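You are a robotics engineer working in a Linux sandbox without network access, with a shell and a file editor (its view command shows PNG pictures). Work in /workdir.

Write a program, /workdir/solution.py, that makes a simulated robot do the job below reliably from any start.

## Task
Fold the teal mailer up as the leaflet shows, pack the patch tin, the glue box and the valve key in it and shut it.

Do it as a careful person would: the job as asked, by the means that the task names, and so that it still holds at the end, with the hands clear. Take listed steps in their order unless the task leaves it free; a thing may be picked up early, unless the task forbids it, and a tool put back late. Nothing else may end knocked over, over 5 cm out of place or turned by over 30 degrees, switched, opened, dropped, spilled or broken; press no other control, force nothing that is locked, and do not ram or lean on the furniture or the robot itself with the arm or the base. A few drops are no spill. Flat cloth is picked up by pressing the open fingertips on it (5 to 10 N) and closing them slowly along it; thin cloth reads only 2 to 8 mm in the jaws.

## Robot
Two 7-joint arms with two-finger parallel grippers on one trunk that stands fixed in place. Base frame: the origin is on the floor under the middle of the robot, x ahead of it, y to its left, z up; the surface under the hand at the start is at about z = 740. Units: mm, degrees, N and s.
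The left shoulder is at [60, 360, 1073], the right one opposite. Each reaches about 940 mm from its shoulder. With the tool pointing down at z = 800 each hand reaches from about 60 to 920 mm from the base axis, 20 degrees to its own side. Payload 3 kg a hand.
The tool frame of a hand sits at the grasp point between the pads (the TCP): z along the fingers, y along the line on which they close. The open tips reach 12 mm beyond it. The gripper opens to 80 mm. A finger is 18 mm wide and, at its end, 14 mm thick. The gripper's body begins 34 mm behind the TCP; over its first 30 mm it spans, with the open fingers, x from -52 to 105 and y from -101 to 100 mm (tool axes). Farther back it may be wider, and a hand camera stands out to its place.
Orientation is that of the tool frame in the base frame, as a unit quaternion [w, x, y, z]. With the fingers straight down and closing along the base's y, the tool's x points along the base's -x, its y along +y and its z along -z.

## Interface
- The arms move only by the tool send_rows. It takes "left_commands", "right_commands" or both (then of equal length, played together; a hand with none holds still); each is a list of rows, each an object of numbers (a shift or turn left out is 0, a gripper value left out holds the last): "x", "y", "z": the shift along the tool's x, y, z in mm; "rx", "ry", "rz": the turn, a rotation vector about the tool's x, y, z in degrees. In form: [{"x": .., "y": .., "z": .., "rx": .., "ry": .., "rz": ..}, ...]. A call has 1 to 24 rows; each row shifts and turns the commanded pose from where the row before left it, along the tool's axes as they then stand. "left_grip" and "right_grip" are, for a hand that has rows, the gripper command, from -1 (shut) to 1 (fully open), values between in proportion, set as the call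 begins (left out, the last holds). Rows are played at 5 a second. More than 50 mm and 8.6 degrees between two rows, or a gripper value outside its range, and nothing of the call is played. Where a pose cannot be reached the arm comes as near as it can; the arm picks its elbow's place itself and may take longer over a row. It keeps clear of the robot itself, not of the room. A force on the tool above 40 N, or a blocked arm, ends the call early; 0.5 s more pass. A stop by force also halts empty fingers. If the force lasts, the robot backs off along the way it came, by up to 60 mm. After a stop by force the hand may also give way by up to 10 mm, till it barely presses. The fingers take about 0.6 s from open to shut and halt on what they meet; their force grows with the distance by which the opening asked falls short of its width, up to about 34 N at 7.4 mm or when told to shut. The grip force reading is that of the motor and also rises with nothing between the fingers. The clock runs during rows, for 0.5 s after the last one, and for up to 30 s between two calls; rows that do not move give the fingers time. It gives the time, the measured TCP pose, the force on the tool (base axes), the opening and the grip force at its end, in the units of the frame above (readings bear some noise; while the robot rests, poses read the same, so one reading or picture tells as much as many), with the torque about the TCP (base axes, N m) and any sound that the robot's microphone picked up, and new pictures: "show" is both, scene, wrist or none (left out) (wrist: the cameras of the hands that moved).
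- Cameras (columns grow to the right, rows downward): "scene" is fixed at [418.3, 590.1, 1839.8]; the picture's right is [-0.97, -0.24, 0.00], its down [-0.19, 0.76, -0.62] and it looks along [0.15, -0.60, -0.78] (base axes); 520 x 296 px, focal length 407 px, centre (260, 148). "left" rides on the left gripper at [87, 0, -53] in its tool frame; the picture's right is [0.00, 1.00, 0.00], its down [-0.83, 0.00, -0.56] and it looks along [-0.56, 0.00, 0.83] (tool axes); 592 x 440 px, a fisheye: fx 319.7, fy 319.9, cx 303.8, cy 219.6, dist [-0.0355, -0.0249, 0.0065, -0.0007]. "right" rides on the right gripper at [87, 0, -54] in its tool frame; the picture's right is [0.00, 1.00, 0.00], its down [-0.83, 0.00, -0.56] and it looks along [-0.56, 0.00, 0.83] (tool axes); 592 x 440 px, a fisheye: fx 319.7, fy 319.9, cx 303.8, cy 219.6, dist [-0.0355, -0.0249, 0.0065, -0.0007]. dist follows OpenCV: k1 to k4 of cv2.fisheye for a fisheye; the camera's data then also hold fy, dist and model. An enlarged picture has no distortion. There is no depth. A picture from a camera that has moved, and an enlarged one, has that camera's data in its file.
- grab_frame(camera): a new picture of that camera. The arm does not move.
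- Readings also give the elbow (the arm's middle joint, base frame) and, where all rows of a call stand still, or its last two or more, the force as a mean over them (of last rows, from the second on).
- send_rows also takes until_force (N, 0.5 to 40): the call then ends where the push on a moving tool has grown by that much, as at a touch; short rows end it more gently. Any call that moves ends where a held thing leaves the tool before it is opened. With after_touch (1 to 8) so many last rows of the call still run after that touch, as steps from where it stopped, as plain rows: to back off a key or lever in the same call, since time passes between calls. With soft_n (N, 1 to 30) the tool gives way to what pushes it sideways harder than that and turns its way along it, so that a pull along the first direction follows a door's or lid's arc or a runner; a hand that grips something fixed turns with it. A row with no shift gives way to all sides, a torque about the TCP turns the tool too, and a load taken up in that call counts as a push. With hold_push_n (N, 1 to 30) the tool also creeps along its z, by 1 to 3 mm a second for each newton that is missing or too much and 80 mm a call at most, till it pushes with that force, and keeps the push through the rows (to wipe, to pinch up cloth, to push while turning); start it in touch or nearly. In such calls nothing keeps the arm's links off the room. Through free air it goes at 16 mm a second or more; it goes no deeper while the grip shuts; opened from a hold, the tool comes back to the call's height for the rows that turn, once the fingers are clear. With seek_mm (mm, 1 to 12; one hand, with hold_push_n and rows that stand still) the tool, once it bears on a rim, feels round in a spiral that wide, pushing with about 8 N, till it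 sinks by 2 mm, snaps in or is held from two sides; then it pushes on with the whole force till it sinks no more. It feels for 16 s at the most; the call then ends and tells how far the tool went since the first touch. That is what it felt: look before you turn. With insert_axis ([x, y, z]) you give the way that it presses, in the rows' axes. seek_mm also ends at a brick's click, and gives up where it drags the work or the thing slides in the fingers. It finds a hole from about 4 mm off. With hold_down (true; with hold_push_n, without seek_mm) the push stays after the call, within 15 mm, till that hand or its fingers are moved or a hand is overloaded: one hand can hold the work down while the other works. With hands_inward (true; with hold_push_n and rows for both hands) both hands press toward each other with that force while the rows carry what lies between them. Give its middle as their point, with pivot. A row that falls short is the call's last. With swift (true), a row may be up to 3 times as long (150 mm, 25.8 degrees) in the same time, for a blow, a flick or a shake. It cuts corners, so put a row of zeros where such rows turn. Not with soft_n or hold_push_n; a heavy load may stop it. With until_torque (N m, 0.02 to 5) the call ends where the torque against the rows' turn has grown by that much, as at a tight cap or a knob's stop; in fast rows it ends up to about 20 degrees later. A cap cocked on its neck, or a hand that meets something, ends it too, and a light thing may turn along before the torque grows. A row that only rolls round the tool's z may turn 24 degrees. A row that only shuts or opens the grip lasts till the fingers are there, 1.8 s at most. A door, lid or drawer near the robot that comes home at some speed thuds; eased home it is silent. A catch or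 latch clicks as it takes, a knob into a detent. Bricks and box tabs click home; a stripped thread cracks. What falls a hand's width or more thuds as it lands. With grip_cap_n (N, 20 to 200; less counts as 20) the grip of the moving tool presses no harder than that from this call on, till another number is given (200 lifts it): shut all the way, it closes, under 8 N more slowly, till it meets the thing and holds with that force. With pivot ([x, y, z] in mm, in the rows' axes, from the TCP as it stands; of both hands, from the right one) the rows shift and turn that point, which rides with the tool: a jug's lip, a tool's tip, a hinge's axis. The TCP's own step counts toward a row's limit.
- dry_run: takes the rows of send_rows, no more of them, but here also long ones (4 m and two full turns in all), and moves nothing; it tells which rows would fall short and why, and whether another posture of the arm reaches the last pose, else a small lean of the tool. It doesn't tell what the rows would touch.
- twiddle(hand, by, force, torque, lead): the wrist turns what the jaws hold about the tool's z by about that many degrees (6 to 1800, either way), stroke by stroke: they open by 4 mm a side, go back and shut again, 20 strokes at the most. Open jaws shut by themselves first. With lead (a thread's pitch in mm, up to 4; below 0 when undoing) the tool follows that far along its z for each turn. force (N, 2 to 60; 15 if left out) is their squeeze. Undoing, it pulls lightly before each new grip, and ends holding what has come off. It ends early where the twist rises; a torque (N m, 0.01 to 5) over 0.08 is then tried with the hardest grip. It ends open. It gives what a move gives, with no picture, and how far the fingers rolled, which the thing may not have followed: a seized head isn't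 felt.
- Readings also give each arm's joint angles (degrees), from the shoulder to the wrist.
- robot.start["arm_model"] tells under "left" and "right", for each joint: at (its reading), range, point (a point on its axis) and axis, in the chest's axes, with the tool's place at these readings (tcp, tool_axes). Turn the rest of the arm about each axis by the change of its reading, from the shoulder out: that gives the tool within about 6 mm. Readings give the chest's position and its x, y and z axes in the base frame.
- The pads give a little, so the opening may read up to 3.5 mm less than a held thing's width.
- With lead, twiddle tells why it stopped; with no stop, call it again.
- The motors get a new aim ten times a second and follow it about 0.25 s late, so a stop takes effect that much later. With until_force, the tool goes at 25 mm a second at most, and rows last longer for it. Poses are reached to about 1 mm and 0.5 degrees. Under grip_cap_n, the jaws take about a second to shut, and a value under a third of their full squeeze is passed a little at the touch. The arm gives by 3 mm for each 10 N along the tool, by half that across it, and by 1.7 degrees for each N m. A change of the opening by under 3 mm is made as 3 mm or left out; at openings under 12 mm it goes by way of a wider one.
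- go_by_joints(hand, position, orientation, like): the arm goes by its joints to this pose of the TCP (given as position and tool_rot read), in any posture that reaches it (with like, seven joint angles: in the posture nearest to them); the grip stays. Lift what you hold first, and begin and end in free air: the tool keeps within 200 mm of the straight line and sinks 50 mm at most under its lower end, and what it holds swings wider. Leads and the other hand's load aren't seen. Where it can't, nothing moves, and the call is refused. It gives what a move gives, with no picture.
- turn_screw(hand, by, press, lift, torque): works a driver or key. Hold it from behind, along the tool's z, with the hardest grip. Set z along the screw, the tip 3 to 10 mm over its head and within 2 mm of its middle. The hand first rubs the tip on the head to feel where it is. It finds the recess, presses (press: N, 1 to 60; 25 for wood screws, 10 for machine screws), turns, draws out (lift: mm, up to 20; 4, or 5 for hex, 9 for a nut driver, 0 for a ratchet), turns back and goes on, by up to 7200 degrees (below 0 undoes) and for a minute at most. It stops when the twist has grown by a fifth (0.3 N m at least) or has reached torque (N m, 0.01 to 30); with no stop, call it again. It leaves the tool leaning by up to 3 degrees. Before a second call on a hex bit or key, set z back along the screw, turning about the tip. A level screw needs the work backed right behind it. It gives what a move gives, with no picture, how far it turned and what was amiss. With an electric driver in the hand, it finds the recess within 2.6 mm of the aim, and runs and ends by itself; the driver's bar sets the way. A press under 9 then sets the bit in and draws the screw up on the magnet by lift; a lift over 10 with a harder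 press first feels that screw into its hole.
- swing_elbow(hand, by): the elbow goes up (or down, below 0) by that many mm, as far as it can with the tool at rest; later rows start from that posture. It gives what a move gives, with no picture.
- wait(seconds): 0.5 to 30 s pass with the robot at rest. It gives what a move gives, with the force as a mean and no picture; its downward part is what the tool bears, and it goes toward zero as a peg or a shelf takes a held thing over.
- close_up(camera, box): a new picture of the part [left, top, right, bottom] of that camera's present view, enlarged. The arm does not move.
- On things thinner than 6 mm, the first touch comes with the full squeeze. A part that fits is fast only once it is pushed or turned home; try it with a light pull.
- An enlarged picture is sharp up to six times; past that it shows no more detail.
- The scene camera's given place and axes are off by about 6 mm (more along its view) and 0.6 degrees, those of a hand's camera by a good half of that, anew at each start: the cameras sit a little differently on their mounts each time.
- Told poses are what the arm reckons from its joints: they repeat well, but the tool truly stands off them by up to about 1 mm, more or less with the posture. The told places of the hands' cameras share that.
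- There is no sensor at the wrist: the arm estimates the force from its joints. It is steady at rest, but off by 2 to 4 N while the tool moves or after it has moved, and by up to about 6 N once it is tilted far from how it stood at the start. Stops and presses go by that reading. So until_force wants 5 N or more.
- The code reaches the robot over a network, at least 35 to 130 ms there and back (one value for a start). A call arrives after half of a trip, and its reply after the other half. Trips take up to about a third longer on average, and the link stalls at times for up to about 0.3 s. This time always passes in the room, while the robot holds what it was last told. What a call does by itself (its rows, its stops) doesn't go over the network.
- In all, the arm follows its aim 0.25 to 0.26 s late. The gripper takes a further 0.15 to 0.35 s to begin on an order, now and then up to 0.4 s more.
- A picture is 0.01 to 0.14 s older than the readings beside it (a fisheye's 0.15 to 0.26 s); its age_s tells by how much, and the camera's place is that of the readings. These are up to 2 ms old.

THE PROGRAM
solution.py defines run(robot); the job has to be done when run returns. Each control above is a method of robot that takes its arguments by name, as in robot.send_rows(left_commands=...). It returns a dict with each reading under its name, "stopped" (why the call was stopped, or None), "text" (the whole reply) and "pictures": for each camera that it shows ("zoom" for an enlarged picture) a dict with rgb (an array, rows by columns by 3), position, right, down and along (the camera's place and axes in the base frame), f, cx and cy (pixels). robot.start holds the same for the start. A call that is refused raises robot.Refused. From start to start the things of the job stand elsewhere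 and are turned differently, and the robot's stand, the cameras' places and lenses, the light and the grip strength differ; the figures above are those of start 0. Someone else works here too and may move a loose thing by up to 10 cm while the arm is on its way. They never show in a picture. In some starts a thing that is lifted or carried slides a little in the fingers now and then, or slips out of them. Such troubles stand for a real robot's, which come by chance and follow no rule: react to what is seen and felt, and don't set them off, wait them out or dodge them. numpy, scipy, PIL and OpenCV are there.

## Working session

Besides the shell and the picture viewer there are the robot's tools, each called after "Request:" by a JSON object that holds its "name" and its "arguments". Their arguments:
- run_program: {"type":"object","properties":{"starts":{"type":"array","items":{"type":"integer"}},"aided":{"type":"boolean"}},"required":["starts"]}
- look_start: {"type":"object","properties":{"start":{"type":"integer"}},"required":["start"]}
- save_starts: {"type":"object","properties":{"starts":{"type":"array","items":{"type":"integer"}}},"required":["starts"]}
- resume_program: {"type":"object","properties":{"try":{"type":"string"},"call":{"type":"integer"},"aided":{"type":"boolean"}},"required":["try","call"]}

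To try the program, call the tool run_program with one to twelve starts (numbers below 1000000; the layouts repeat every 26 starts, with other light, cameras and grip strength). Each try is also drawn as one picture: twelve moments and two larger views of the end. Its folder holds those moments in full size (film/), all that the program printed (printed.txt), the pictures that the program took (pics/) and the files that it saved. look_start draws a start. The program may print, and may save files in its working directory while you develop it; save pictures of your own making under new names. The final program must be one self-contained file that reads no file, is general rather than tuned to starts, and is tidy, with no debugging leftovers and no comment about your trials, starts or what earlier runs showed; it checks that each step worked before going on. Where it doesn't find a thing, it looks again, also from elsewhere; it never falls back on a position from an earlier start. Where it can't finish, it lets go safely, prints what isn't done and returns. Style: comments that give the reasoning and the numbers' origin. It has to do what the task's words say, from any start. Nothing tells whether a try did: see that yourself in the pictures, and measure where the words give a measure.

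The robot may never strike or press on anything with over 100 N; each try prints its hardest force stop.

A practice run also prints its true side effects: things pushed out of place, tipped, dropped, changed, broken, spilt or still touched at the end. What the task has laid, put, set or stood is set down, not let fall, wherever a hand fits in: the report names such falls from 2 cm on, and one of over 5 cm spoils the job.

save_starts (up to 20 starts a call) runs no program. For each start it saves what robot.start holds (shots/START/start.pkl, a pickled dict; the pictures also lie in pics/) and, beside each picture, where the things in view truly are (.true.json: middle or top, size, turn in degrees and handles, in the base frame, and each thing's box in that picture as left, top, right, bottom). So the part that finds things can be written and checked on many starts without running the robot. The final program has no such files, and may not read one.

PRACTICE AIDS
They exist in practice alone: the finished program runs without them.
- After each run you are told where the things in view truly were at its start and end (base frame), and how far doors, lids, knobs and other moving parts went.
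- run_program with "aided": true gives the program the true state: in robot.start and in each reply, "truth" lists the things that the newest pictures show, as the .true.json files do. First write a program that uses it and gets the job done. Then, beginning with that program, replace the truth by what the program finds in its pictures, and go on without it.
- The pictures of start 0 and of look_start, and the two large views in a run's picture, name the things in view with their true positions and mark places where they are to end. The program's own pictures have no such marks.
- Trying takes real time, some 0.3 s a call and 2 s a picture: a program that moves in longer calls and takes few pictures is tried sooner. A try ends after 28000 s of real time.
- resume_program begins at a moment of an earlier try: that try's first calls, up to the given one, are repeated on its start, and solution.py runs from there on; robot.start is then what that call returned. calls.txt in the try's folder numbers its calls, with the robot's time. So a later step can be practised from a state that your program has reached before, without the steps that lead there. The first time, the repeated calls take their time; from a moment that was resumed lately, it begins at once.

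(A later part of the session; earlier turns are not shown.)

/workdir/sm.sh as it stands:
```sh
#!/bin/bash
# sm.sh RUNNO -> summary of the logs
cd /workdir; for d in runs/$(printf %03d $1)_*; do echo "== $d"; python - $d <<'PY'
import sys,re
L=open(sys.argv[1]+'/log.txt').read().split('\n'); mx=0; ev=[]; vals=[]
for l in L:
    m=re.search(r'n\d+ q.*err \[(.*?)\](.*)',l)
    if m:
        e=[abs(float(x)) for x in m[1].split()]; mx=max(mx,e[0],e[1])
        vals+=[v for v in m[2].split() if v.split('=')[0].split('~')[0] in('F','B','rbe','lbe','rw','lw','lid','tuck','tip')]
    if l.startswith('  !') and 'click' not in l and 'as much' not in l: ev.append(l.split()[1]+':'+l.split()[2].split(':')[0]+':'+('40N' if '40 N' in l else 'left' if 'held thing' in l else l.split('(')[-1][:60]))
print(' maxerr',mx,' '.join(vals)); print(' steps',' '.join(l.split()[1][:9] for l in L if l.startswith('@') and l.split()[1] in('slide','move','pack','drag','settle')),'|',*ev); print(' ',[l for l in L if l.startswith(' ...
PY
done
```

```bash
cd /workdir; ./sm.sh 73 | sed 's/tip=[^ ]* //g; s/lid=-\?[0-9](..) //' | cut -c1-260; grep -B2 -A12 "held thing" runs/073_start19/log.txt | cut -c1-170 | head -40; grep -B1 -A4 "out of reach" runs/073_start16/log.txt | cut -c1-250
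```

```text
== runs/073_start14
 maxerr 1.7 B~12 F=91(-0) B~67 rbe=75(-1) lbe=74(-0) B=85(+0) B~87 B=89(-0) B~88 tuck=71(+2) rw=98(+3) lw=98(-0) lid=91(-8) tuck~87
 steps move move move slide slide slide slide slide pack pack pack | 115:slide:40N 117:slide:40N 132:slide:40N 198:fold_back_wall:40N
  ["END {'patch tin': ([574.0, -6.0, 751.0], -26.0, 0), 'glue box': ([570.0, 37.0, 751.0], -177.0, 0), 'valve key': ([574.0, -44.0, 751.0], -179.0, 0)}"]
== runs/073_start16
 maxerr 1.2 B~13 F=87(-1) B~68 rbe=71(+1) lbe=74(+0) B=86(+0) B~87 B=89(-0) B~89 tuck=30(-0) tuck=71(+1) rw=103(+1) lw=103(+1) lid=91(-7) tuck~99
 steps move move slide slide slide pack pack pack | 344:roll_flap:row 1: the arm can't take that pose from this posture; short 442:fold_tuck:1 is at the shoulder); short by 6.0 mm and 6.0 degrees) 447:withdraw:1 is at the shoulder); short by 13.0 mm and 5.0 de
  ["END {'patch tin': ([582.0, -12.0, 751.0], 65.0, 0), 'glue box': ([575.0, 31.0, 751.0], 5.0, 0), 'valve key': ([582.0, -51.0, 751.0], -176.0, 0)}"]
== runs/073_start17
 maxerr 1.2 B~13 F=90(-0) B~68 rbe=72(+1) lbe=74(+0) B=85(+1) B~87 B=89(-1) B~88 tuck=70(+2) rw=100(+0) lw=99(+0) lid=91(-8) tuck~98
 steps move move move slide slide slide pack pack pack | 186:press:40N
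  ["END {'patch tin': ([572.0, -7.0, 751.0], 19.0, 0), 'glue box': ([569.0, 36.0, 751.0], 2.0, 0), 'valve key': ([572.0, -47.0, 751.0], -178.0, 0)}"]
== runs/073_start18
 maxerr 1.1 B~12 F=90(+0) B~67 rbe=74(-0) lbe=74(-0) B=85(+1) B~87 B=89(-0) B~89 tuck=71(+3) rw=98(-1) lw=98(-1) lid=91(+0) tuck~88
 steps move move move slide slide slide pack pack pack | 522:shut_lid:left
  ["END {'patch tin': ([565.0, -4.0, 751.0], -111.0, 0), 'glue box': ([557.0, 39.0, 751.0], -178.0, 0), 'valve key': ([560.0, -41.0, 751.0], -178.0, 0)}"]
== runs/073_start19
 maxerr 0.9 B~13 F=91(-0) B~67 rbe=73(+1) lbe=74(+1) B=85(+1) B~88 B=89(-0) B~88 tuck=71(+2) rw=98(+1) lw=95(+2) lid=91(+0) tuck~88
 steps move slide slide slide slide slide pack pack pack pack pack | 81:slide:40N 97:slide:40N 188:slide:40N 189:slide:40N 190:slide:40N 191:slide:40N 192:slide:40N 193:slide:40N 209:slide:40N 381:pack:left 582:shut_lid:left
  ["END {'patch tin': ([570.0, 0.0, 751.0], 151.0, 0), 'glue box': ([565.0, 41.0, 751.0], -178.0, 0), 'valve key': ([570.0, -39.0, 751.0], 1.0, 0)}"]
== runs/073_start20
 maxerr 0.9 B~12 F=89(-0) B~66 rbe=72(+1) lbe=74(+1) B=86(+0) B~87 B=89(-1) B~88 tuck=70(+2) rw=100(+1) lw=100(+1) lid=91(-0) tuck~88
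 steps move move move slide slide pack pack pack |
  ["END {'patch tin': ([588.0, -12.0, 751.0], 13.0, 0), 'glue box': ([581.0, 30.0, 751.0], 0.0, 0), 'valve key': ([582.0, -51.0, 751.0], 180.0, 0)}"]
== runs/073_start21
 maxerr 1.1 B~13 F=88(-1) B~67 rbe=72(+1) lbe=74(+0) B=85(+0) B~88 B=88(-0) B~89 tuck=71(+2) rw=101(+1) lw=101(+0) lid=91(-7) tuck~94
 steps move move slide slide slide pack pack pack | 187:slide:40N
  ["END {'patch tin': ([567.0, -4.0, 751.0], 10.0, 0), 'glue box': ([556.0, 40.0, 751.0], -177.0, 0), 'valve key': ([560.0, -42.0, 751.0], 4.0, 0)}"]
== runs/073_start22
 maxerr 1.8 B~13 F=89(-1) B~68 rbe=72(+1) lbe=74(+0) B=85(+1) B~88 B=89(-0) B~89 tuck=70(+2) rw=100(+1) lw=100(+1) lid=91(-2) tuck~87
 steps move move move move slide slide slide pack pack pack | 232:slide:40N
  ["END {'patch tin': ([562.0, 6.0, 751.0], -178.0, 0), 'glue box': ([553.0, 47.0, 751.0], -175.0, 0), 'valve key': ([559.0, -34.0, 751.0], 5.0, 0)}"]
== runs/073_start23
 maxerr 1.2 B~13 F=90(-0) B~67 rbe=73(+1) lbe=74(+1) B=85(+0) B~88 B=89(-0) B~88 tuck=71(+1) rw=99(+1) lw=101(+1) lid=91(+18) tuck~88
 steps move move slide slide slide pack pack pack pack | 357:pack:left
  ["END {'patch tin': ([567.0, -13.0, 751.0], 177.0, 0), 'glue box': ([568.0, 28.0, 751.0], -2.0, 0), 'valve key': ([570.0, -51.0, 751.0], -1.0, 0)}"]
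== runs/073_start24
 maxerr 1.0 B~12 F=91(-0) B~67 rbe=74(+0) lbe=74(+0) B=85(+0) B~87 B=89(+0) B~89 tuck=71(+2) rw=97(-0) lw=100(-0) lid=91(+5) tuck~82
 steps move move slide slide slide slide slide pack pack pack | 112:slide:40N 114:slide:40N 204:slide:40N 205:slide:40N 206:slide:40N
  ["END {'patch tin': ([574.0, -4.0, 751.0], 114.0, 0), 'glue box': ([567.0, 40.0, 751.0], 2.0, 0), 'valve key': ([574.0, -42.0, 751.0], -178.0, 0)}"]
== runs/073_start25
 maxerr 0.9 B~12 F=91(-0) B~67 rbe=73(+1) lbe=73(+1) B=85(+1) B~88 B=89(-0) B~88 tuck=73(+1) rw=98(+2) lw=98(+1) lid=91(-7) tuck~75
 steps move move move move slide slide slide pack pack pack | 232:slide:40N
  ["END {'patch tin': ([568.0, -4.0, 751.0], -160.0, 0), 'glue box': ([563.0, 39.0, 751.0], 3.0, 0), 'valve key': ([568.0, -44.0, 751.0], -177.0, 0)}"]
@ take glue box n372 733s
  L22 glue box [ 412.5 -436.6  241.5] err [ 0.5 -0.6 -0.5]
  ! 381 pack:1656 stopped in row 9 (right hand): the held thing left the tool
pack the glue box: stopped in row 9 (right hand): the held thing left the tool; the commanded pose is now the measured one
  L23 n390 q0.79 (573,4,2) err [ 0.7 -0.5 -0.3] rt=88(-5)
  L24 glue box None 
@ pack glue box n390 761s
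  L25 glue box [ 501.  -322.2  206.5] err [ 0.  -0.2  0.5]
@ take glue box n401 773s
  L26 glue box [ 500.  -321.5  206.5] err [-1.   0.5  0.5]
  ! 407 take:1571 stopped in row 4 (right hand): changed by as much as was asked; the commanded pose now lies on the row's line, as far along as the tool got
pack the glue box: the fingers met something on the way down
  L27 n417 q0.78 (573,4,2) err [ 0.9 -0.3 -0.2] rt=88(-5)
  L28 glue box None 
@ pack glue box n417 795s
  L29 glue box [ 472.1 -369.7  207. ] err [ 1.1 -0.7  1. ]
--
  L49 patch tin [583.1  -0.1   0. ] err [ 0.1 -0.1  0. ]
@ shut_lid  n575 1108s
  ! 582 shut_lid:1515 stopped in row 5 (right hand): the held thing left the tool
  L50 n591 q0.69 (561,4,2) err [ 0.4 -0.2  0.1] lid=91(+0) tuck~88
The mailer is folded, packed and shut.
END {'patch tin': ([570.0, 0.0, 751.0], 151.0, 0), 'glue box': ([565.0, 41.0, 751.0], -178.0, 0), 'valve key': ([570.0, -39.0, 751.0], 1.0, 0)}
@ roll_flap right n333 665s
  ! 344 roll_flap:1418 right hand out of reach: row 1 (row 1: the arm can't take that pose from this posture; short by 0.0 mm and 3.0 degrees)
  ! 347 roll_flap:1417 heard: click
  L20 n360 q0.78 (585,-4,3) err [-0.1 -0.1 -0.1]  ro~91 B~89
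  L21 glue box None 
@ pack glue box n360 717s
--
@ fold_tuck  n429 837s
  ! 442 fold_tuck:1466 right hand out of reach: row 1 (row 1: joint 5, 6 at its end (1 is at the shoulder); short by 6.0 mm and 6.0 degrees)
fold the tuck: a pose is out of reach
  ! 447 withdraw:824 right hand out of reach: row 6 (row 6: joint 6 at its end (1 is at the shoulder); short by 13.0 mm and 5.0 degrees)
  L36 n452 q0.72 (586,-5,3) err [-0.5  0.2 -0.1] tuck=30(-0)
@ fold_tuck  n452 887s
  L37 n474 q0.78 (586,-5,3) err [ 0.6 -0.5  0.2] tuck=71(+1)
@ fold_wing right n474 928s
```

```bash
cd /workdir && wc -l src/*.py && cat b.sh && cat src/a_base.py src/b_card.py
```

```text
   74 src/a_base.py
  133 src/b_card.py
  324 src/c_see.py
   85 src/d_things.py
  238 src/e_arms.py
  179 src/f_poses.py
  695 src/g_job.py
  113 src/z_aid.py
 1841 total
#!/bin/bash
# b.sh            -> final build;  b.sh 'python lines' -> dev build
cd /workdir; cat src/[a-g]_*.py > solution.py
if [ $# -gt 0 ]; then cat src/z_aid.py >> solution.py; printf '%s\n' "$@" >> solution.py; fi
python -c "import ast;ast.parse(open('solution.py').read())"
"""Folds the teal mailer, packs the patch tin, the glue box and the valve key in it and shuts it.

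The mailer is modelled as 17 stiff panels on hinges. Between the steps both hand cameras look at it
and the model is fitted to their pictures. The fit tells whether the last step worked, and it gives
the frame in which the next step is laid out.

Mailer frame: the origin lies on the table under the middle of the floor panel; u points to the lid,
v to the left, z up. Millimetres, degrees, newtons and seconds throughout. A pose is a pair
(position, rotation matrix) of a hand's TCP.
"""
import re
from contextlib import suppress

import cv2
import numpy as np
from scipy.optimize import least_squares
from scipy.spatial.transform import Rotation

HANDS = ('left', 'right')
TABLE = 740.0  # height of the table top in the base frame


class Trouble(Exception):
    """A step did not go as planned."""


# ---------------------------------------------------------------------------------------------
# Geometry
# ---------------------------------------------------------------------------------------------

def vec(*parts):
    return np.array(parts, float)


X, Y, Z = np.eye(3)


def sind(angle):
    return np.sin(np.radians(angle))


def cosd(angle):
    return np.cos(np.radians(angle))


def wrap(angle, period=360):
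    return (angle + period / 2) % period - period / 2


def turn(axis, angle):
    """The rotation matrix for a turn about a unit axis (Rodrigues' formula)."""
    x, y, z = axis
    skew = np.array([[0, -z, y], [z, 0, -x], [-y, x, 0]], float)
    return np.eye(3) + sind(angle) * skew + (1 - cosd(angle)) * skew @ skew


def span(start, end, step):
    """Even steps from start to end, both included, none longer than step."""
    return np.linspace(start, end, int(np.ceil(abs(end - start) / step)) + 1)


def shifted(pose, *shift):
    return pose[0] + vec(*shift), pose[1]


def swung(pose, centre, rotation):
    return centre + rotation @ (pose[0] - centre), rotation @ pose[1]


def backed_off(pose, distance):
    """The pose that lies so far back along the fingers."""
    return pose[0] - distance * pose[1][:, 2], pose[1]


# ---------------------------------------------------------------------------------------------
# The mailer
# ---------------------------------------------------------------------------------------------

# The die-cut as it lies flat, in (u, v), measured on enlarged pictures from above. Each panel has
# its parent, a point of its hinge, the hinge's axis (a positive angle folds it up) and its outline.
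# The floor's "hinge" is the back crease: a half-folded blank may rest on its lid, front in the air.
CARD = 3.0  # thickness
WALL_U = 51.5  # the front and back creases lie at -u and +u
WALL_V = 88.2  # the side creases
LID_CREASE, TUCK_CREASE, TUCK_END = 110.0, 209.5, 260.3
EAR_CREASE, WING_CREASE, ROLL_CREASE, FLAP_END = 85.0, 77.0, 153.2, 208.6


def both_halves(half):
    return half + [(u, -v) for u, v in reversed(half) if v]


EAR = [(54.3, 85), (54.3, 127.5), (58.5, 131.7), (91.4, 131.7), (105.3, 107.7), (107, 85)]
WING = [(112.5, 77), (115, 88), (122.3, 100), (133.2, 111), (146, 120), (154, 125), (185, 125),
        (202.4, 77)]
PANELS = {
    'floor': (None, (51.5, 0), Y, both_halves([(-51.5, 88.2), (51.5, 88.2)])),
    'front wall': ('floor', (-51.5, 0), Y, both_halves(
        [(-97.5, 0), (-100.7, 8), (-109, 11.3), (-109, 85.2), (-51.5, 85.2)])),
    'back wall': ('floor', (51.5, 0), -Y, both_halves([(51.5, 85.2), (110, 85.2)])),
    'lid': ('back wall', (110, 0), -Y, both_halves([(110, 77), (209.5, 77)])),
    'tuck': ('lid', (209.5, 0), -Y, both_halves([(209.5, 72), (240, 72), (254.3, 66.3), (260.3, 52)])),
}
SIDE_PANELS = {  # those of the left side; the right side is their mirror image
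    'front ear': ('front wall', 85, [(-u, v) for u, v in EAR]),
    'back ear': ('back wall', 85, EAR),
    'wing': ('lid', 77, WING),
    'outer wall': ('floor', 88.2, [(-52.7, 88.2), (52.7, 88.2), (52.7, 146.3), (-52.7, 146.3)]),
    'wall top': ('outer wall', 146.3, [(-48.5, 146.3), (48.5, 146.3), (48.5, 153.2), (-48.5, 153.2)]),
    'inner wall': ('wall top', 153.2, [(-48.5, 153.2), (48.5, 153.2), (45.5, 208.6), (-45.5, 208.6)]),
}
PANELS.update({
    f'{side} {name}': (f'{side} {parent}' if parent in SIDE_PANELS else parent, (0, sign * crease),
                       sign * X, [(u, sign * v) for u, v in outline])
    for side, sign in zip(HANDS, (1, -1))
    for name, (parent, crease, outline) in SIDE_PANELS.items()})


def placements(angles):
    """For each panel the (rotation, shift) from the flat blank to the mailer frame."""
    placed = {None: (np.eye(3), np.zeros(3))}
    for name, (parent, hinge, axis, _) in PANELS.items():
        outer, origin = placed[parent]
        fold, hinge = turn(axis, angles.get(name, 0)), vec(*hinge, CARD / 2)
        placed[name] = outer @ fold, outer @ (hinge - fold @ hinge) + origin
    del placed[None]
    return placed


def panel_point(name, angles, u, v, z=CARD / 2):
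    """Where a point of the flat blank is with these folds, and its panel's axes there.

    z = 0 is the outer face, and the third axis points from the outer face to the inner one."""
    axes, origin = placements(angles)[name]
    return axes @ vec(u, v, z) + origin, axes


def world_placements(mailer):
    """As placements, to the base frame; mailer holds 'x', 'y', 'yaw' and the hinges' angles."""
    yaw, origin = turn(Z, mailer['yaw']), vec(mailer['x'], mailer['y'], TABLE)
    return {name: (yaw @ axes, yaw @ shift + origin)
            for name, (axes, shift) in placements(mailer).items()}


def hangs_on(name, hinge):
    """Whether the panel moves when that hinge does."""
    return name is not None and (name == hinge or hangs_on(PANELS[name][0], hinge))


class Outline:
    """One panel's outline as sample points, and as a raster to look up what lies inside it."""
    SPACING = 4.0  # between samples: about three pixels, so that their noise is independent

    def __init__(self, name):
        corners = np.array(PANELS[name][3], float)
        self.low = corners.min(0) - 1
        self.raster = np.zeros(np.int32(4 * (corners.max(0) + 1 - self.low))[::-1], np.uint8)
        cv2.fillPoly(self.raster, [np.int32(np.round(4 * (corners - self.low)))], 1)
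        points, tangents, ring = [], [], []
        for a, b in zip(corners, np.roll(corners, -1, 0)):
            length = np.linalg.norm(b - a)
            count = max(1, int(length / self.SPACING))
            points += [a + (b - a) * (i + 0.5) / count for i in range(count)]
            tangents += [(b - a) / length] * count
            ring += [a + (b - a) * t for t in span(0, 1, 30 / length)[:-1]]  # a fisheye bends lines
        self.points, self.tangents = np.array(points), np.array(tangents)
        self.ring = np.c_[ring, np.full(len(ring), CARD / 2)]
        self.normals = self.tangents[:, ::-1] * (1, -1)
        self.normals[self.holds(self.points + 0.8 * self.normals)] *= -1

    def holds(self, points):
        col, row = np.round(4 * (points - self.low)).T
        within = (col >= 0) & (row >= 0) & (col < self.raster.shape[1]) & (row < self.raster.shape[0])
        result = np.zeros(len(points), bool)
        result[within] = self.raster[np.int32(row[within]), np.int32(col[within])]
        return result

    def borders(self, others):
        """Which samples lie on a crease with one of these panels; the rest is brown cut edge."""
        return np.any([OUTLINES[other].holds(self.points + 0.6 * self.normals) for other in others],
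                      axis=0)


OUTLINES = {name: Outline(name) for name in PANELS}
CUT_EDGES = {name: ~outline.borders([other for other in PANELS
                                     if PANELS[other][0] == name or PANELS[name][0] == other])
             for name, outline in OUTLINES.items()}
# On the outside of a fold, the teal is seen to end 2.7 mm before the panel's own crease.
TEAL_ENDS = {name: outline.points - 2.7 * outline.normals * outline.borders([PANELS[name][0] or name])[:, None]
             for name, outline in OUTLINES.items()}


def cast(placed, eye, rays):
    """The distance at which each ray meets the mailer (inf if it doesn't), and if on a teal face."""
    depth, on_face = np.full(len(rays), np.inf), np.zeros(len(rays), bool)
    for name, (axes, origin) in placed.items():
        start, along = (eye - origin) @ axes, rays @ axes
        near = CARD if start[2] > CARD / 2 else 0.0
        # A ray that misses the near face and meets the middle or the far one went in by a cut edge.
        for level in (near, CARD / 2, CARD - near):
            reach = (level - start[2]) / np.where(abs(along[:, 2]) < 1e-6, 1e-6, along[:, 2])
            hit = (reach > 0) & (reach < depth)
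            hit &= OUTLINES[name].holds(start[:2] + reach[:, None] * along[:, :2])
            depth[hit], on_face[hit] = reach[hit], level == near
    return depth, on_face
```

```bash
cd /workdir && cat src/c_see.py
```

```text
# ---------------------------------------------------------------------------------------------
# Pictures
# ---------------------------------------------------------------------------------------------

CAMERA_SAG = 2.2  # measured against the card's known size, the cameras stand this much lower than told


class View:
    """A picture with its camera.

    The colours are divided by those of the table's wood, which takes out the light and the camera's
    cast. The card then has red / green = 0.38 and blue / green = 1.3, grey things 0.87 and 1.3."""

    def __init__(self, camera, picture, mount, wood):
        self.camera, self.picture, self.mount = camera, picture, mount
        self.colour = np.float32(picture['rgb'] / wood)
        red, green, blue = np.moveaxis(cv2.GaussianBlur(self.colour, (0, 0), 0.8), -1, 0)
        self.lit = green > 0.08  # below that, the grain drowns the hue
        self.teal = self.lit & (red < 0.58 * green) & (blue < 1.65 * green)
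        self.wood = (green > 0.3) & (abs(red / (green + 1e-3) - 1) < 0.09) \
            & (abs(blue / (green + 1e-3) - 1) < 0.15)
        self.place()

    def place(self):
        """Corrects the told place and axes by the mount: a shift and a turn in the camera's axes."""
        told = np.array([self.picture[key] for key in ('right', 'down', 'along')], float).T
        self.eye = self.picture['position'] + told @ self.mount[:3] - CAMERA_SAG * Z
        self.axes = told @ Rotation.from_rotvec(self.mount[3:], degrees=True).as_matrix()

    def radius(self, angle):
        """How far from the picture's centre a ray at this angle lands, in focal lengths."""
        if self.picture.get('model') != 'fisheye':
            return np.tan(np.minimum(angle, 1.4))
        angle = np.minimum(angle, 1.5)
        return angle * np.polyval([*self.picture['dist'][::-1], 1], angle ** 2)

    def lens(self):
        focal = self.picture['f']
        return vec(focal, self.picture.get('fy', focal)), vec(self.picture['cx'], self.picture['cy'])

    def project(self, points):
        local = (np.asarray(points, float) - self.eye) @ self.axes
        off_axis = np.maximum(np.linalg.norm(local[..., :2], axis=-1), 1e-9)
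        scale = self.radius(np.arctan2(off_axis, local[..., 2])) / off_axis
        focal, centre = self.lens()
        return centre + focal * scale[..., None] * local[..., :2]

    def rays(self, pixels):
        focal, centre = self.lens()
        flat = (pixels - centre) / focal
        radius = np.maximum(np.linalg.norm(flat, axis=1), 1e-9)
        table = np.linspace(0, 1.3, 500)
        angle = np.interp(radius, self.radius(table), table)
        return np.c_[flat * (np.sin(angle) / radius)[:, None], np.cos(angle)] @ self.axes.T

    def shows(self, pixels):
        """Whether these pixels lie in the picture, clear of a fisheye's dark rim and of the hand."""
        height, width = self.lit.shape
        col, row = np.moveaxis(pixels, -1, 0)
        inside = (col > 3) & (row > 3) & (col < width - 4) & (row < height - 4)
        if self.camera == 'scene':
            return inside
        focal, centre = self.lens()
        right, down = np.moveaxis((pixels - centre) / focal, -1, 0)
        # The open fingers stand in the lower corners, and the hand's body lies along the bottom.
        return inside & (np.hypot(right, down) < 0.88) & (down < np.where(abs(right) < 0.27, 0.5, 0.2))

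    def sample(self, image, pixels):
        pixels = np.float32(pixels)
        return cv2.remap(np.float32(image), pixels[..., 0], pixels[..., 1], cv2.INTER_LINEAR)


def wood_colour(picture):
    """The table fills most of a picture taken from above it, and it is redder than the rest."""
    pixels = picture['rgb'].reshape(-1, 3).astype(float)
    red, green, blue = pixels.T
    woody = (red > 1.2 * blue) & (red < 1.9 * blue) & (red > green) & (green > blue) & (red > 50)
    if woody.mean() < 0.02:
        raise Trouble('the table is not in the picture')
    return np.median(pixels[woody], axis=0)


# ---------------------------------------------------------------------------------------------
# Fitting the mailer to pictures
# ---------------------------------------------------------------------------------------------

def overlap(views, weights, mailer):
    """How much teal, less other colours, the model's silhouette covers, in pixels."""
    rings = [OUTLINES[name].ring @ axes.T + origin
             for name, (axes, origin) in world_placements(mailer).items()]
    ends = np.cumsum([len(ring) for ring in rings])[:-1]
    total = 0.0
    for view, weight in zip(views, weights):
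        mask = np.zeros(weight.shape, np.uint8)
        for ring in np.split(np.int32(view.project(np.vstack(rings)) * 8), ends):
            cv2.fillPoly(mask, [ring], 1, shift=3)
        total += cv2.mean(weight, mask)[0] * cv2.countNonZero(mask)
    return total


def rough_fit(views, mailer, doubts):
    """Searches each doubtful value, within its doubt, for the best silhouette; coarse to fine."""
    # Wood is surely not mailer. Grey may be the floor, but also a hand in front of the card.
    weights = [np.float32(view.teal - 0.7 * view.wood - 0.3 * (view.lit & ~view.teal))
               for view in views]
    best = dict(mailer)

    def merit(trial):
        # A slight pull to the expected values decides where the silhouette doesn't.
        return overlap(views, weights, trial) - sum(
            60 * abs(trial[key] - mailer[key]) / doubt for key, doubt in doubts.items())

    for share in (1, 1, 0.5, 0.25, 0.12):
        for key, doubt in doubts.items():
            trials = [{**best, key: best[key] + share * doubt * k} for k in np.linspace(-1, 1, 9)]
            best = max(trials, key=merit)
    return best


def visible_edges(view, placed):
    """The model's edge points that this view should show.

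    Gives their panels, their places, the outward normals in the picture and whether each is a thin
    brown line on teal rather than the end of the teal."""
    rows = []
    for index, (name, (axes, origin)) in enumerate(placed.items()):
        outline = OUTLINES[name]
        near = CARD if (view.eye - origin) @ axes[:, 2] > CARD / 2 else 0.0
        count = len(outline.points)
        rows.append(np.c_[np.full(count, index), CUT_EDGES[name],
                          np.c_[TEAL_ENDS[name], np.full(count, near)] @ axes.T + origin,
                          np.c_[outline.points, np.full(count, CARD / 2)] @ axes.T + origin,
                          outline.tangents @ axes[:, :2].T, outline.normals @ axes[:, :2].T])
    rows = np.vstack(rows)
    rows = rows[view.shows(view.project(rows[:, 2:5]))]
    panel, cut = np.int32(rows[:, 0]), rows[:, 1] > 0
    rim, middle, tangent, outward = np.split(rows[:, 2:], 4, axis=1)
    pixels = view.project(rim)
    along = view.project(rim + tangent) - pixels
    normal = along[:, ::-1] * (1, -1) / (np.linalg.norm(along, axis=1)[:, None] + 1e-9)
    normal *= np.sign(np.sum(normal * (view.project(rim + outward) - pixels), axis=1))[:, None]
    width = 2 * np.sum(normal * (view.project(middle) - pixels), axis=1)  # of the cut edge, pixels

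    def meets(offset):
        return cast(placed, view.eye, view.rays(pixels + np.reshape(offset, (-1, 1)) * normal))

    in_front = meets(0)[0] > np.linalg.norm(rim - view.eye, axis=1) - 4
    teal_within = in_front & meets(-0.7)[1] & meets(-2.5)[1]
    close_depth, close_teal = meets(1.5)
    far_teal = meets(np.maximum(width, 0) + 2.5)[1]
    step = teal_within & ~close_teal & ~far_teal & (cut | np.isinf(close_depth))
    line = in_front & meets(-2.5)[1] & far_teal & cut & (width > 1.2)
    keep = step | line
    return panel[keep], np.where(line[:, None], middle, rim)[keep], normal[keep], line[keep]


def edge_offsets(view, pixels, normal, line, reach):
    """How far along its normal each edge really lies, in pixels; NaN where none is found."""
    offsets = np.arange(-reach - 4, reach + 4.1, 0.5)
    across = pixels[:, None] + offsets[None, :, None] * normal[:, None]
    along = 1.2 * normal[:, None, ::-1] * (1, -1)
    profile = sum(view.sample(view.colour, across + k * along) for k in (-1, 0, 1)) / 3
    # Green less red is nought on wood, in its shade and on the cut edges alike, so the teal ends
    # where that falls fastest, whatever lies behind.
    chroma, green = profile[..., 1] - profile[..., 0], profile[..., 1] + 0.02

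    def at(values, shift):
        return values[:, 8 + shift:values.shape[1] - 8 + shift]

    hue = chroma / green
    fall = (at(chroma, -2) - at(chroma, 2)) / at(green, -4)
    is_step = (at(hue, -5) > 0.4) & (at(hue, 5) < 0.33) & (at(green, -5) > 0.08)
    dip = (at(hue, -6) + at(hue, 6)) / 2 - (at(hue, -1) + at(hue, 0) + at(hue, 1)) / 3
    is_line = (np.minimum(at(hue, -6), at(hue, 6)) > 0.38) & (dip > 0.15)
    strength = np.where(line[:, None], dip, at(chroma, -2) - at(chroma, 2))
    found = np.where(line[:, None], is_line, is_step & (fall > 0.1))
    before, here, after = strength[:, :-2], strength[:, 1:-1], strength[:, 2:]
    peak = found[:, 1:-1] & (here >= before) & (here > after)
    place = offsets[9:-9] + 0.25 * (before - after) / np.minimum(before - 2 * here + after, -1e-9)
    nearest = np.argmin(np.where(peak, abs(place), np.inf), axis=1)
    index = np.arange(len(pixels)), nearest
    return np.where(peak[index], place[index], np.nan)


def edge_equations(view, mailer, keys, reach):
    """The edges' offsets, and how they move with the mailer's keys and with the camera's mount."""
    placed = world_placements(mailer)
    panel, points, normal, line = visible_edges(view, placed)
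    if not len(points):
        return np.zeros(0), np.zeros((0, len(keys))), np.zeros((0, 6))
    pixels = view.project(points)
    slope = np.stack([np.sum(normal * (view.project(points + axis) - pixels), axis=1)
                      for axis in (X, Y, Z)], axis=1)  # pixels for each mm that a point moves

    def by_turn(axis, centre):
        return np.radians(np.sum(slope * np.cross(axis, points - centre), axis=1))

    columns = {'x': slope[:, 0], 'y': slope[:, 1],
               'yaw': by_turn(Z, vec(mailer['x'], mailer['y'], 0))}
    for name, (axes, origin) in placed.items():
        _, hinge, axis, _ = PANELS[name]
        moved = np.array([hangs_on(other, name) for other in PANELS])[panel]
        columns[name] = moved * by_turn(axes @ axis, axes @ vec(*hinge, CARD / 2) + origin)
    by_mount = -np.c_[slope @ view.axes, np.array([by_turn(a, view.eye) for a in view.axes.T]).T]
    return (edge_offsets(view, pixels, normal, line, reach),
            np.array([columns[key] for key in keys]).T, by_mount)


def fine_fit(views, mailer, expected, doubts, calibrate=False):
    """Draws the model's edges onto those of the pictures, by robust Gauss-Newton steps.

    The doubts are standard deviations about the expected values. With calibrate, the cameras'
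    mounts are fitted too. Gives the mailer and the share of its edges found within 1.5 pixels."""
    mailer, keys = dict(mailer), list(doubts)
    mounts = {view.camera: view.mount for view in views} if calibrate else {}
    # The told place of a hand's camera is off by about 3.5 mm and 0.35 degrees.
    spread = np.r_[[doubts[key] for key in keys], ([3.5] * 3 + [0.35] * 3) * len(mounts)]
    for reach in (12, 12, 8, 6, 4, 3, 3):
        offsets, slopes = [], []
        for view in views:
            offset, by_key, by_mount = edge_equations(view, mailer, keys, reach)
            offsets.append(offset)
            slopes.append(np.hstack([by_key] + [by_mount * (camera == view.camera)
                                                for camera in mounts]))
        offsets, slopes = np.concatenate(offsets), np.vstack(slopes)
        count, found = len(offsets), ~np.isnan(offsets)
        offsets, slopes = offsets[found], slopes[found]
        pull = np.concatenate([[expected[key] - mailer[key] for key in keys]]
                              + [-mount for mount in mounts.values()])
        change = np.zeros(len(spread))
        for _ in range(4):
            # Neighbouring samples share the model's errors, so each counts as good to 1.5 pixels.
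            weight = 1 / (1 + ((offsets - slopes @ change) / (0.3 * reach)) ** 2) / 1.5 ** 2
            change = np.linalg.solve((slopes.T * weight) @ slopes + np.diag(spread ** -2.0),
                                     (slopes.T * weight) @ offsets + pull / spread ** 2)
        for key, step in zip(keys, change):
            mailer[key] += step
        for mount, step in zip(mounts.values(), change[len(keys):].reshape(-1, 6)):
            mount += step
        for view in views:
            view.place()
    return mailer, np.sum(abs(offsets - slopes @ change) < 1.5) / max(count, 1)


def lid_by_print(views, mailer):
    """The angle of a lid that is nearly shut, or None.

    Its edges are then teal on teal. But both cameras see its white print, and their pictures agree
    only on the lid's true plane."""
    face = np.stack(np.meshgrid(span(LID_CREASE + 10, TUCK_CREASE - 10, 1), span(-65, 65, 1), 0),
                    axis=-1)[:, :, 0]

    def agreement(lid):
        axes, origin = world_placements({**mailer, 'back wall': 91, 'lid': lid})['lid']
        laid = [view.sample(view.colour[..., 0], view.project(face @ axes.T + origin)) for view in views]
        detail = [cv2.GaussianBlur(image, (0, 0), 1.5) - cv2.GaussianBlur(image, (0, 0), 8)
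                  for image in laid]
        return np.corrcoef(detail[0].ravel(), detail[1].ravel())[0, 1]

    lid = max(span(60, 96, 0.5), key=agreement)
    return lid if agreement(lid) > 0.75 else None


# ---------------------------------------------------------------------------------------------
# Maps of the table
# ---------------------------------------------------------------------------------------------

class Plan:
    """A grid of level points, onto which the pictures are laid as if seen from straight above."""

    def __init__(self, xs, ys, cell):
        self.cell = cell
        self.points = np.stack(np.meshgrid(np.arange(*xs, cell), np.arange(*ys, cell),
                                           indexing='ij'), axis=-1)

    def lay(self, view, image, height):
        """The image on the grid, at this height over the table, and where the view shows it."""
        level = np.full((*self.points.shape[:2], 1), TABLE + height)
        pixels = view.project(np.concatenate([self.points, level], axis=-1))
        shown = view.shows(pixels)
        return view.sample(image, pixels) * shown, shown

    def votes(self, views, images, height):
        """The mean of the images over the views that show each point; nought where none does."""
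        laid = [self.lay(view, image, height) for view, image in zip(views, images)]
        return np.float32(sum(image for image, _ in laid)
                          / np.maximum(sum(shown * 1.0 for _, shown in laid), 1))

    def stencil(self, polygons, yaw, half):
        """The polygons, turned by yaw, on a patch of the grid that reaches half to each side."""
        cells = int(np.ceil(half / self.cell))
        patch = np.zeros((2 * cells + 1,) * 2, np.uint8)
        for polygon in polygons:
            corners = np.array(polygon, float) @ turn(Z, yaw)[:2, :2].T / self.cell + cells
            cv2.fillPoly(patch, [np.int32(np.round(corners[:, ::-1] * 16))], 1, shift=4)
        return patch

    def match(self, figure, ground, polygons, yaws, rim):
        """Where the shape fits best: (score, x, y, yaw). All figure, in a rim all ground, scores 1."""
        half = max(np.linalg.norm(polygon, axis=1).max() for polygon in polygons) + rim
        reach = 2 * int(round(rim / self.cell)) + 1
        best = (-np.inf, 0, 0, 0)
        for yaw in yaws:
            shape = self.stencil(polygons, yaw, half)
            border = cv2.dilate(shape, cv2.getStructuringElement(cv2.MORPH_ELLIPSE, (reach, reach)))
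            border -= shape
            inner, outer = (cv2.filter2D(image, -1, np.float32(part / part.sum()),
                                         borderType=cv2.BORDER_CONSTANT)
                            for image, part in ((figure, shape), (ground, border)))
            scores = inner * outer
            peak = np.unravel_index(np.argmax(scores), scores.shape)
            best = max(best, (float(scores[peak]), *self.points[peak], yaw))
        return best


def find_blank(views):
    """The flat blank's pose, to about 5 mm, or None."""
    plan = Plan((200, 1100), (-700, 700), 5)
    teal = plan.votes(views, [view.teal for view in views], CARD)
    score, x, y, yaw = plan.match(teal, 1 - teal, [panel[3] for panel in PANELS.values()],
                                  range(-180, 180, 3), 20)
    return {'x': x, 'y': y, 'yaw': yaw, **dict.fromkeys(PANELS, 0.0)} if score > 0.35 else None
```

```bash
cd /workdir && cat src/d_things.py src/e_arms.py
```

```text
def find_edge(views):
    """The table's near edge: where it crosses y = 0, and the yaw of its inward normal."""
    plan = Plan((200, 700), (-400, 400), 2)
    top = plan.votes(views, [view.wood | view.teal for view in views], 0)
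    x, y = np.moveaxis(plan.points, -1, 0)
    best = (0.0, 0, 0)
    for yaw in np.arange(-10, 10.1, 0.5):
        strip = np.int32((x + y * np.tan(np.radians(yaw))) / plan.cell).ravel()
        share = np.bincount(strip, top.ravel()) / top.shape[1]
        rise = np.convolve(share, [1, 1, 1, -1, -1, -1], 'same') / 3
        best = max(best, (rise.max(), np.argmax(rise) * plan.cell, yaw))
    return best[1:] if best[0] > 0.3 else None


def rectangle(u_low, u_high, v_low, v_high):
    return [(u_low, v_low), (u_high, v_low), (u_high, v_high), (u_low, v_high)]


def ring(u, radius, corners):
    return [(u + radius * sind(angle), radius * cosd(angle)) for angle in range(0, 360, 360 // corners)]


HEIGHT = 16.0  # of all three things


class Thing:
    """One of the three things to pack: convex parts, as seen from above."""

    def __init__(self, name, parts, levels, length, width, slot):
        self.name, self.parts, self.length = name, parts, length
        self.levels = levels  # the heights between which it shows its colour
        self.width = width  # where the fingers take it
        self.slot = slot  # its v in the mailer

    def colour(self, view):
        red, green, blue = np.moveaxis(cv2.GaussianBlur(view.colour, (0, 0), 0.7), -1, 0)
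        if self.name == 'patch tin':  # a blue lid
            return (blue > 1.65 * green) & (red < 0.85 * green) & (blue > 0.3)
        if self.name == 'glue box':  # yellow all round
            return (blue < 0.72 * green) & (red < 1.2 * green) & (red > 0.8 * green) & (green > 0.2)
        # Dark grey; its sides take the hue of the table, but are darker than any shadow on it.
        return ~view.teal & (red < 1.2 * green) & (green < np.where(blue > 1.12 * green, 0.62, 0.3))

    def find(self, views, xs, ys, lift=0.0):
        """Its (x, y, yaw) within these bounds, lying so high over the table, or None."""
        plan, level = Plan(xs, ys, 2), np.mean(self.levels) + lift
        figure = plan.votes(views, [self.colour(view) for view in views], level)
        ground = plan.votes(views, [view.wood | view.teal for view in views], level)
        yaws = range(0, 360, 10) if self.length > self.width else [0]
        score, *place = plan.match(figure, ground, self.parts, yaws, 25)
        return self.refine(views, place, lift) if score > 0.35 else None

    def silhouette(self, view, place, lift):
        mask = np.zeros(view.lit.shape, np.uint8)
        for part in self.parts:
            corners = [(u, v, TABLE + lift + z) for u, v in part for z in self.levels]
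            pixels = view.project(corners @ turn(Z, place[2]).T + (*place[:2], 0))
            cv2.fillConvexPoly(mask, cv2.convexHull(np.int32(pixels * 16)), 1, shift=4)
        return mask

    def refine(self, views, place, lift):
        """Shifts and turns the solid until its silhouette lies in the middle of its colour."""
        weights = [cv2.GaussianBlur(np.float32(1.0 * self.colour(view) - (view.wood | view.teal)),
                                    (0, 0), 1.5) for view in views]

        def merit(trial):
            return sum(np.sum(weight, where=self.silhouette(view, trial, lift) > 0)
                       for view, weight in zip(views, weights))

        place = vec(*place)
        for step in (2, 1, 0.5):
            for way in turn(Z, place[2]).T[:3 if self.length > self.width else 2]:
                place = max((place + step * k * way for k in (0, 1, -1, 2, -2, 3, -3)), key=merit)
        return tuple(place)


# They lie side by side, the long ones along u. The slots leave the fingers, 24 mm thick at the
# walls' top, clear of the side walls, and leave room for the lid's wings.
THINGS = (
    Thing('glue box', [rectangle(-45, 45, -12, 12)], (0, HEIGHT), 90, 24, 37),
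    Thing('valve key', [rectangle(-41, 18, -6, 6), ring(28, 14, 6)], (0, HEIGHT), 82, 12, -41),
    Thing('patch tin', [ring(0, 23, 18)], (HEIGHT,), 50, 50, -4),
)


# ---------------------------------------------------------------------------------------------
# The arms
# ---------------------------------------------------------------------------------------------

TIP, FINGER_X, FINGER_Y = 12.2, 8.8, 14.0  # a fingertip: its end, half its width, its thickness
DOWN = np.diag([-1.0, 1, -1])  # fingers down, closing along v, the camera towards the robot
BACK, LEFT, FRONT, RIGHT = 0, 90, 180, -90
MIRROR = np.diag([1.0, -1, 1])


def tool(spin, side=0, lean=0):
    """Fingers down, spun about the vertical; then the hand is leant to a side (an azimuth)."""
    return turn(vec(-sind(side), cosd(side), 0), lean) @ turn(Z, spin) @ DOWN


def upright(axes):
    """These axes with the lean taken out."""
    across = np.cross(axes[:, 2], -Z)
    return turn(across / (np.linalg.norm(across) + 1e-9), np.degrees(np.arccos(np.clip(-axes[2, 2], -1, 1)))) @ axes


def reach_with(offset, point, axes):
    """The pose with these axes that puts the tool's point at offset on the given point."""
    return vec(*point) - axes @ vec(*offset), axes


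def fingertip(axes, ys):
    """The corners of the end of the finger that lies between these y, from the TCP."""
    return np.array([(x, y, TIP) for x in (-FINGER_X, FINGER_X) for y in ys]) @ axes.T


def touching(point, normal, axes, corners, gap=0.0):
    """The pose in which the foremost of the corners stands gap before the face at point.

    The normal points into the face. A soft maximum lets the touch pass smoothly from corner to
    corner as the face turns."""
    depth = corners @ normal
    weight = np.exp((depth - depth.max()) / 3)
    contact = weight @ corners / weight.sum()
    return point - contact - normal * (gap + depth.max() - contact @ normal), axes


def row_by_row(starts, paths, step, swing):
    """Fills in the hands' paths, in step with each other, to rows of at most step mm and swing°."""
    rows, last = {hand: [] for hand in paths}, dict(starts)
    for index in range(max(len(path) for path in paths.values())):
        goals = {hand: path[min(index, len(path) - 1)] for hand, path in paths.items()}
        moves = {hand: (goal[0] - last[hand][0],
                        Rotation.from_matrix(last[hand][1].T @ goal[1]).as_rotvec(degrees=True))
                 for hand, goal in goals.items()}
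        count = max(1, int(np.ceil(max(max(np.linalg.norm(shift) / step, np.linalg.norm(spin) / swing)
                                       for shift, spin in moves.values()) - 1e-6)))
        for hand, (shift, spin) in moves.items():
            position, axes = last[hand]
            rows[hand] += [(position + shift * part,
                            axes @ Rotation.from_rotvec(spin * part, degrees=True).as_matrix())
                           for part in np.arange(1, count + 1) / count]
        last.update(goals)
    return rows


class Arms:
    """Plays paths, given in the base frame, and keeps track of where the hands were told to be."""

    def __init__(self, robot):
        self.robot, self.reply = robot, robot.start
        self.models = robot.start['arm_model']
        self.aims = {hand: self.measured(hand) for hand in HANDS}
        self.pressing = {}  # the aim of a hand that holds the mailer down
        self.carrying = False
        self.clicks = 0

    def measured(self, hand):
        w, x, y, z = self.reply[f'{hand}_tool_rot']
        return vec(*self.reply[f'{hand}_position']), Rotation.from_quat([x, y, z, w]).as_matrix()

    def commands(self, hand, poses):
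        rows = []
        for pose in poses:
            position, axes = self.aims[hand]
            spin = Rotation.from_matrix(axes.T @ pose[1]).as_rotvec(degrees=True)
            values = np.r_[(pose[0] - position) @ axes, spin].round(4).tolist()
            rows.append(dict(zip(('x', 'y', 'z', 'rx', 'ry', 'rz'), values)))
            self.aims[hand] = pose
        return rows

    def play(self, paths, grips, step=40.0, swing=8.0, still=0, retries=1, **options):
        """Gives False if it ended at a touch that was asked for. Grips are openings in mm."""
        rows = row_by_row(self.aims, paths, step, swing)
        rows = {hand: path + path[-1:] * still for hand, path in rows.items()}
        options.update({f'{hand}_grip': opening / 40 - 1 for hand, opening in grips.items()})
        false_alarms = 0
        while any(rows.values()):
            self.reply = self.robot.send_rows(
                **{f'{hand}_commands': self.commands(hand, path[:24]) for hand, path in rows.items()},
                **options)
            text = self.reply['text']
            self.clicks += 'click' in text
            short = [max(map(float, pair)) for pair in re.findall(r'by ([\d.]+) mm and ([\d.]+)', text)]
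            if short or self.reply['stopped']:
                self.aims.update({hand: self.measured(hand) for hand in HANDS
                                  if self.reply['stopped'] or f'{hand} hand out of reach' in text})
            if not self.reply['stopped'] and max(short, default=0) < 5:  # mm or degrees
                rest = {hand: path[24:] for hand, path in rows.items()}
                rows = row_by_row(self.aims, rest, step, swing) if short else rest
                continue
            row = re.search(r'stopped in row (\d+)', text)
            if 'as much as was asked' in text:
                return False
            if 'held thing left' in text and not self.carrying and false_alarms < 5:
                false_alarms += 1  # a flap that slides off a finger reads like a dropped load
            elif row and retries > 0 and 'passed its limit' in text:
                retries -= 1
            else:
                raise Trouble(self.reply['stopped'] or 'a pose is out of reach')
            # Go on from just before the stop. A stop also takes a holding hand's push away.
            rest = {hand: path[max(0, int(row[1]) - 2 if row else 0):] for hand, path in rows.items()}
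            rest = {**{hand: [aim] for hand, aim in self.pressing.items()}, **rest}
            rows = row_by_row(self.aims, rest, min(step, 5) if self.pressing else step, swing)
        return True

    def posture(self, hand, axes):
        """Joint angles with the elbow up and the wrist bent the usual way, for these tool axes.

        Left to itself in a long turn, the arm may flip over and then miss later poses."""
        model, upper_arm = self.models[hand], [0, 10, 0, 135]

        def miss(wrist):
            rotation = np.eye(3)
            for axis, angle, zero in zip(model['axis'], [*upper_arm, *wrist], model['at']):
                rotation = rotation @ turn(axis, angle - zero)
            return (rotation @ np.array(model['tool_axes']).T - axes).ravel()

        low, high = np.array(model['range'], float)[4:].T
        low[1] = 5
        fits = [least_squares(miss, (roll, 50, spin), bounds=(low, high), x_scale=50)
                for roll in (-100, 0, 100) for spin in (-100, 0, 100)]
        return upper_arm + min(fits, key=lambda fit: fit.cost).x.tolist()

    def by_joints(self, hand, pose, like=None):
        x, y, z, w = Rotation.from_matrix(pose[1]).as_quat().tolist()
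        self.reply = self.robot.go_by_joints(hand=hand, position=pose[0].tolist(),
                                             orientation=[w, x, y, z],
                                             like=like or self.posture(hand, pose[1]))
        if self.reply['stopped']:
            self.aims = {name: self.measured(name) for name in HANDS}
            raise Trouble(self.reply['stopped'])
        self.aims[hand] = pose

    def wait(self, seconds):
        self.reply = self.robot.wait(seconds=seconds)


class Hand:
    """One hand, moved in a frame on the table.

    The steps are written for the mailer's right side; a mirrored frame makes them serve the left."""

    def __init__(self, arms, name, frame, mirrored=False):
        self.arms, self.name = arms, name
        self.flip = MIRROR if mirrored else np.eye(3)
        self.origin, self.yaw = vec(frame['x'], frame['y'], TABLE), frame['yaw']
        self.axes = turn(Z, self.yaw) @ self.flip
        self.side = 1 if name == 'left' else -1  # of the robot

    def to_base(self, path):
        return [(self.origin + self.axes @ position, self.axes @ axes @ self.flip)
                for position, axes in ([path] if isinstance(path, tuple) else path)]

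    def from_base(self, pose):
        return (pose[0] - self.origin) @ self.axes, self.axes.T @ pose[1] @ self.flip

    @property
    def aim(self):
        return self.from_base(self.arms.aims[self.name])

    @property
    def measured(self):
        return self.from_base(self.arms.measured(self.name))

    @property
    def opening(self):
        return self.arms.reply[f'{self.name}_grip_width']

    def go(self, path, grip=None, beside=None, **options):
        """Follows a pose or a list of poses; beside is another hand with a path to follow meanwhile."""
        paths = {hand.name: hand.to_base(way) for hand, way in [(self, path)] + [beside] * bool(beside)}
        return self.arms.play(paths, {} if grip is None else {self.name: grip}, **options)

    def shift(self, *shift, **options):
        return self.go(shifted(self.aim, *shift), **options)

    def grip(self, opening, rows=2, **options):
        self.go(self.aim, opening, still=rows, **options)

    def turning_place(self):
        """Beside the mailer, where the 200 mm wide body can swing round; not close to the shoulder."""
        x, y, _ = self.origin
        return (vec(max(x - 30, 490), y + 290 * self.side, TABLE + 230) - self.origin) @ self.axes

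    def withdraw(self, axes=None, grip=None):
        """Goes out to the side and up, and there turns the hand to the given axes."""
        (x, y, z), present = self.arms.aims[self.name][0], self.aim[1]
        y += self.side * max(215 - self.side * (y - self.origin[1]), 0)
        clear = (vec(max(x, 420), y, max(z, TABLE + 110)) - self.origin) @ self.axes
        if np.linalg.norm(self.aim[0] - self.turning_place()) > 40:
            try:
                self.go([(clear, present), (self.turning_place(), upright(present))], grip, step=45,
                        retries=0)
            except Trouble:
                # A leaning hand may fall short of the place; it only has to be clear of the mailer.
                if abs(self.aim[0][1]) < 170 or self.aim[0][2] < 100:
                    raise
        if axes is not None:
            self.arms.by_joints(self.name, self.to_base((self.turning_place(), axes))[0])

    def come_to(self, pose, grip):
        self.withdraw(pose[1])
        self.go(pose, grip, step=45)

    def press(self, point, offset, axes, depth, start=8.0):
        """Holds the card down at point with the tool's point at offset, aimed depth into it.

        The arm is a spring of about 2.3 N/mm. It lands slowly, or the knock would stop it."""
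        heights = [*np.arange(start - 3, 1.5, -3), 1, 0, 0, -1, -3, *np.linspace(-5, -depth, 3)]
        self.go(reach_with(offset, vec(*point) + start * Z, axes), step=15)
        self.go([reach_with(offset, vec(*point) + max(height, -depth) * Z, axes) for height in heights],
                still=1, retries=2)
        self.arms.pressing[self.name] = self.arms.aims[self.name]
        if self.measured[0][2] - self.aim[0][2] < depth - 3:
            raise Trouble('the fingers found nothing to hold down')

    def lift(self, height):
        self.arms.pressing.pop(self.name, None)
        self.shift(0, 0, 16, step=6)
        self.shift(0, 0, height - 16)
```

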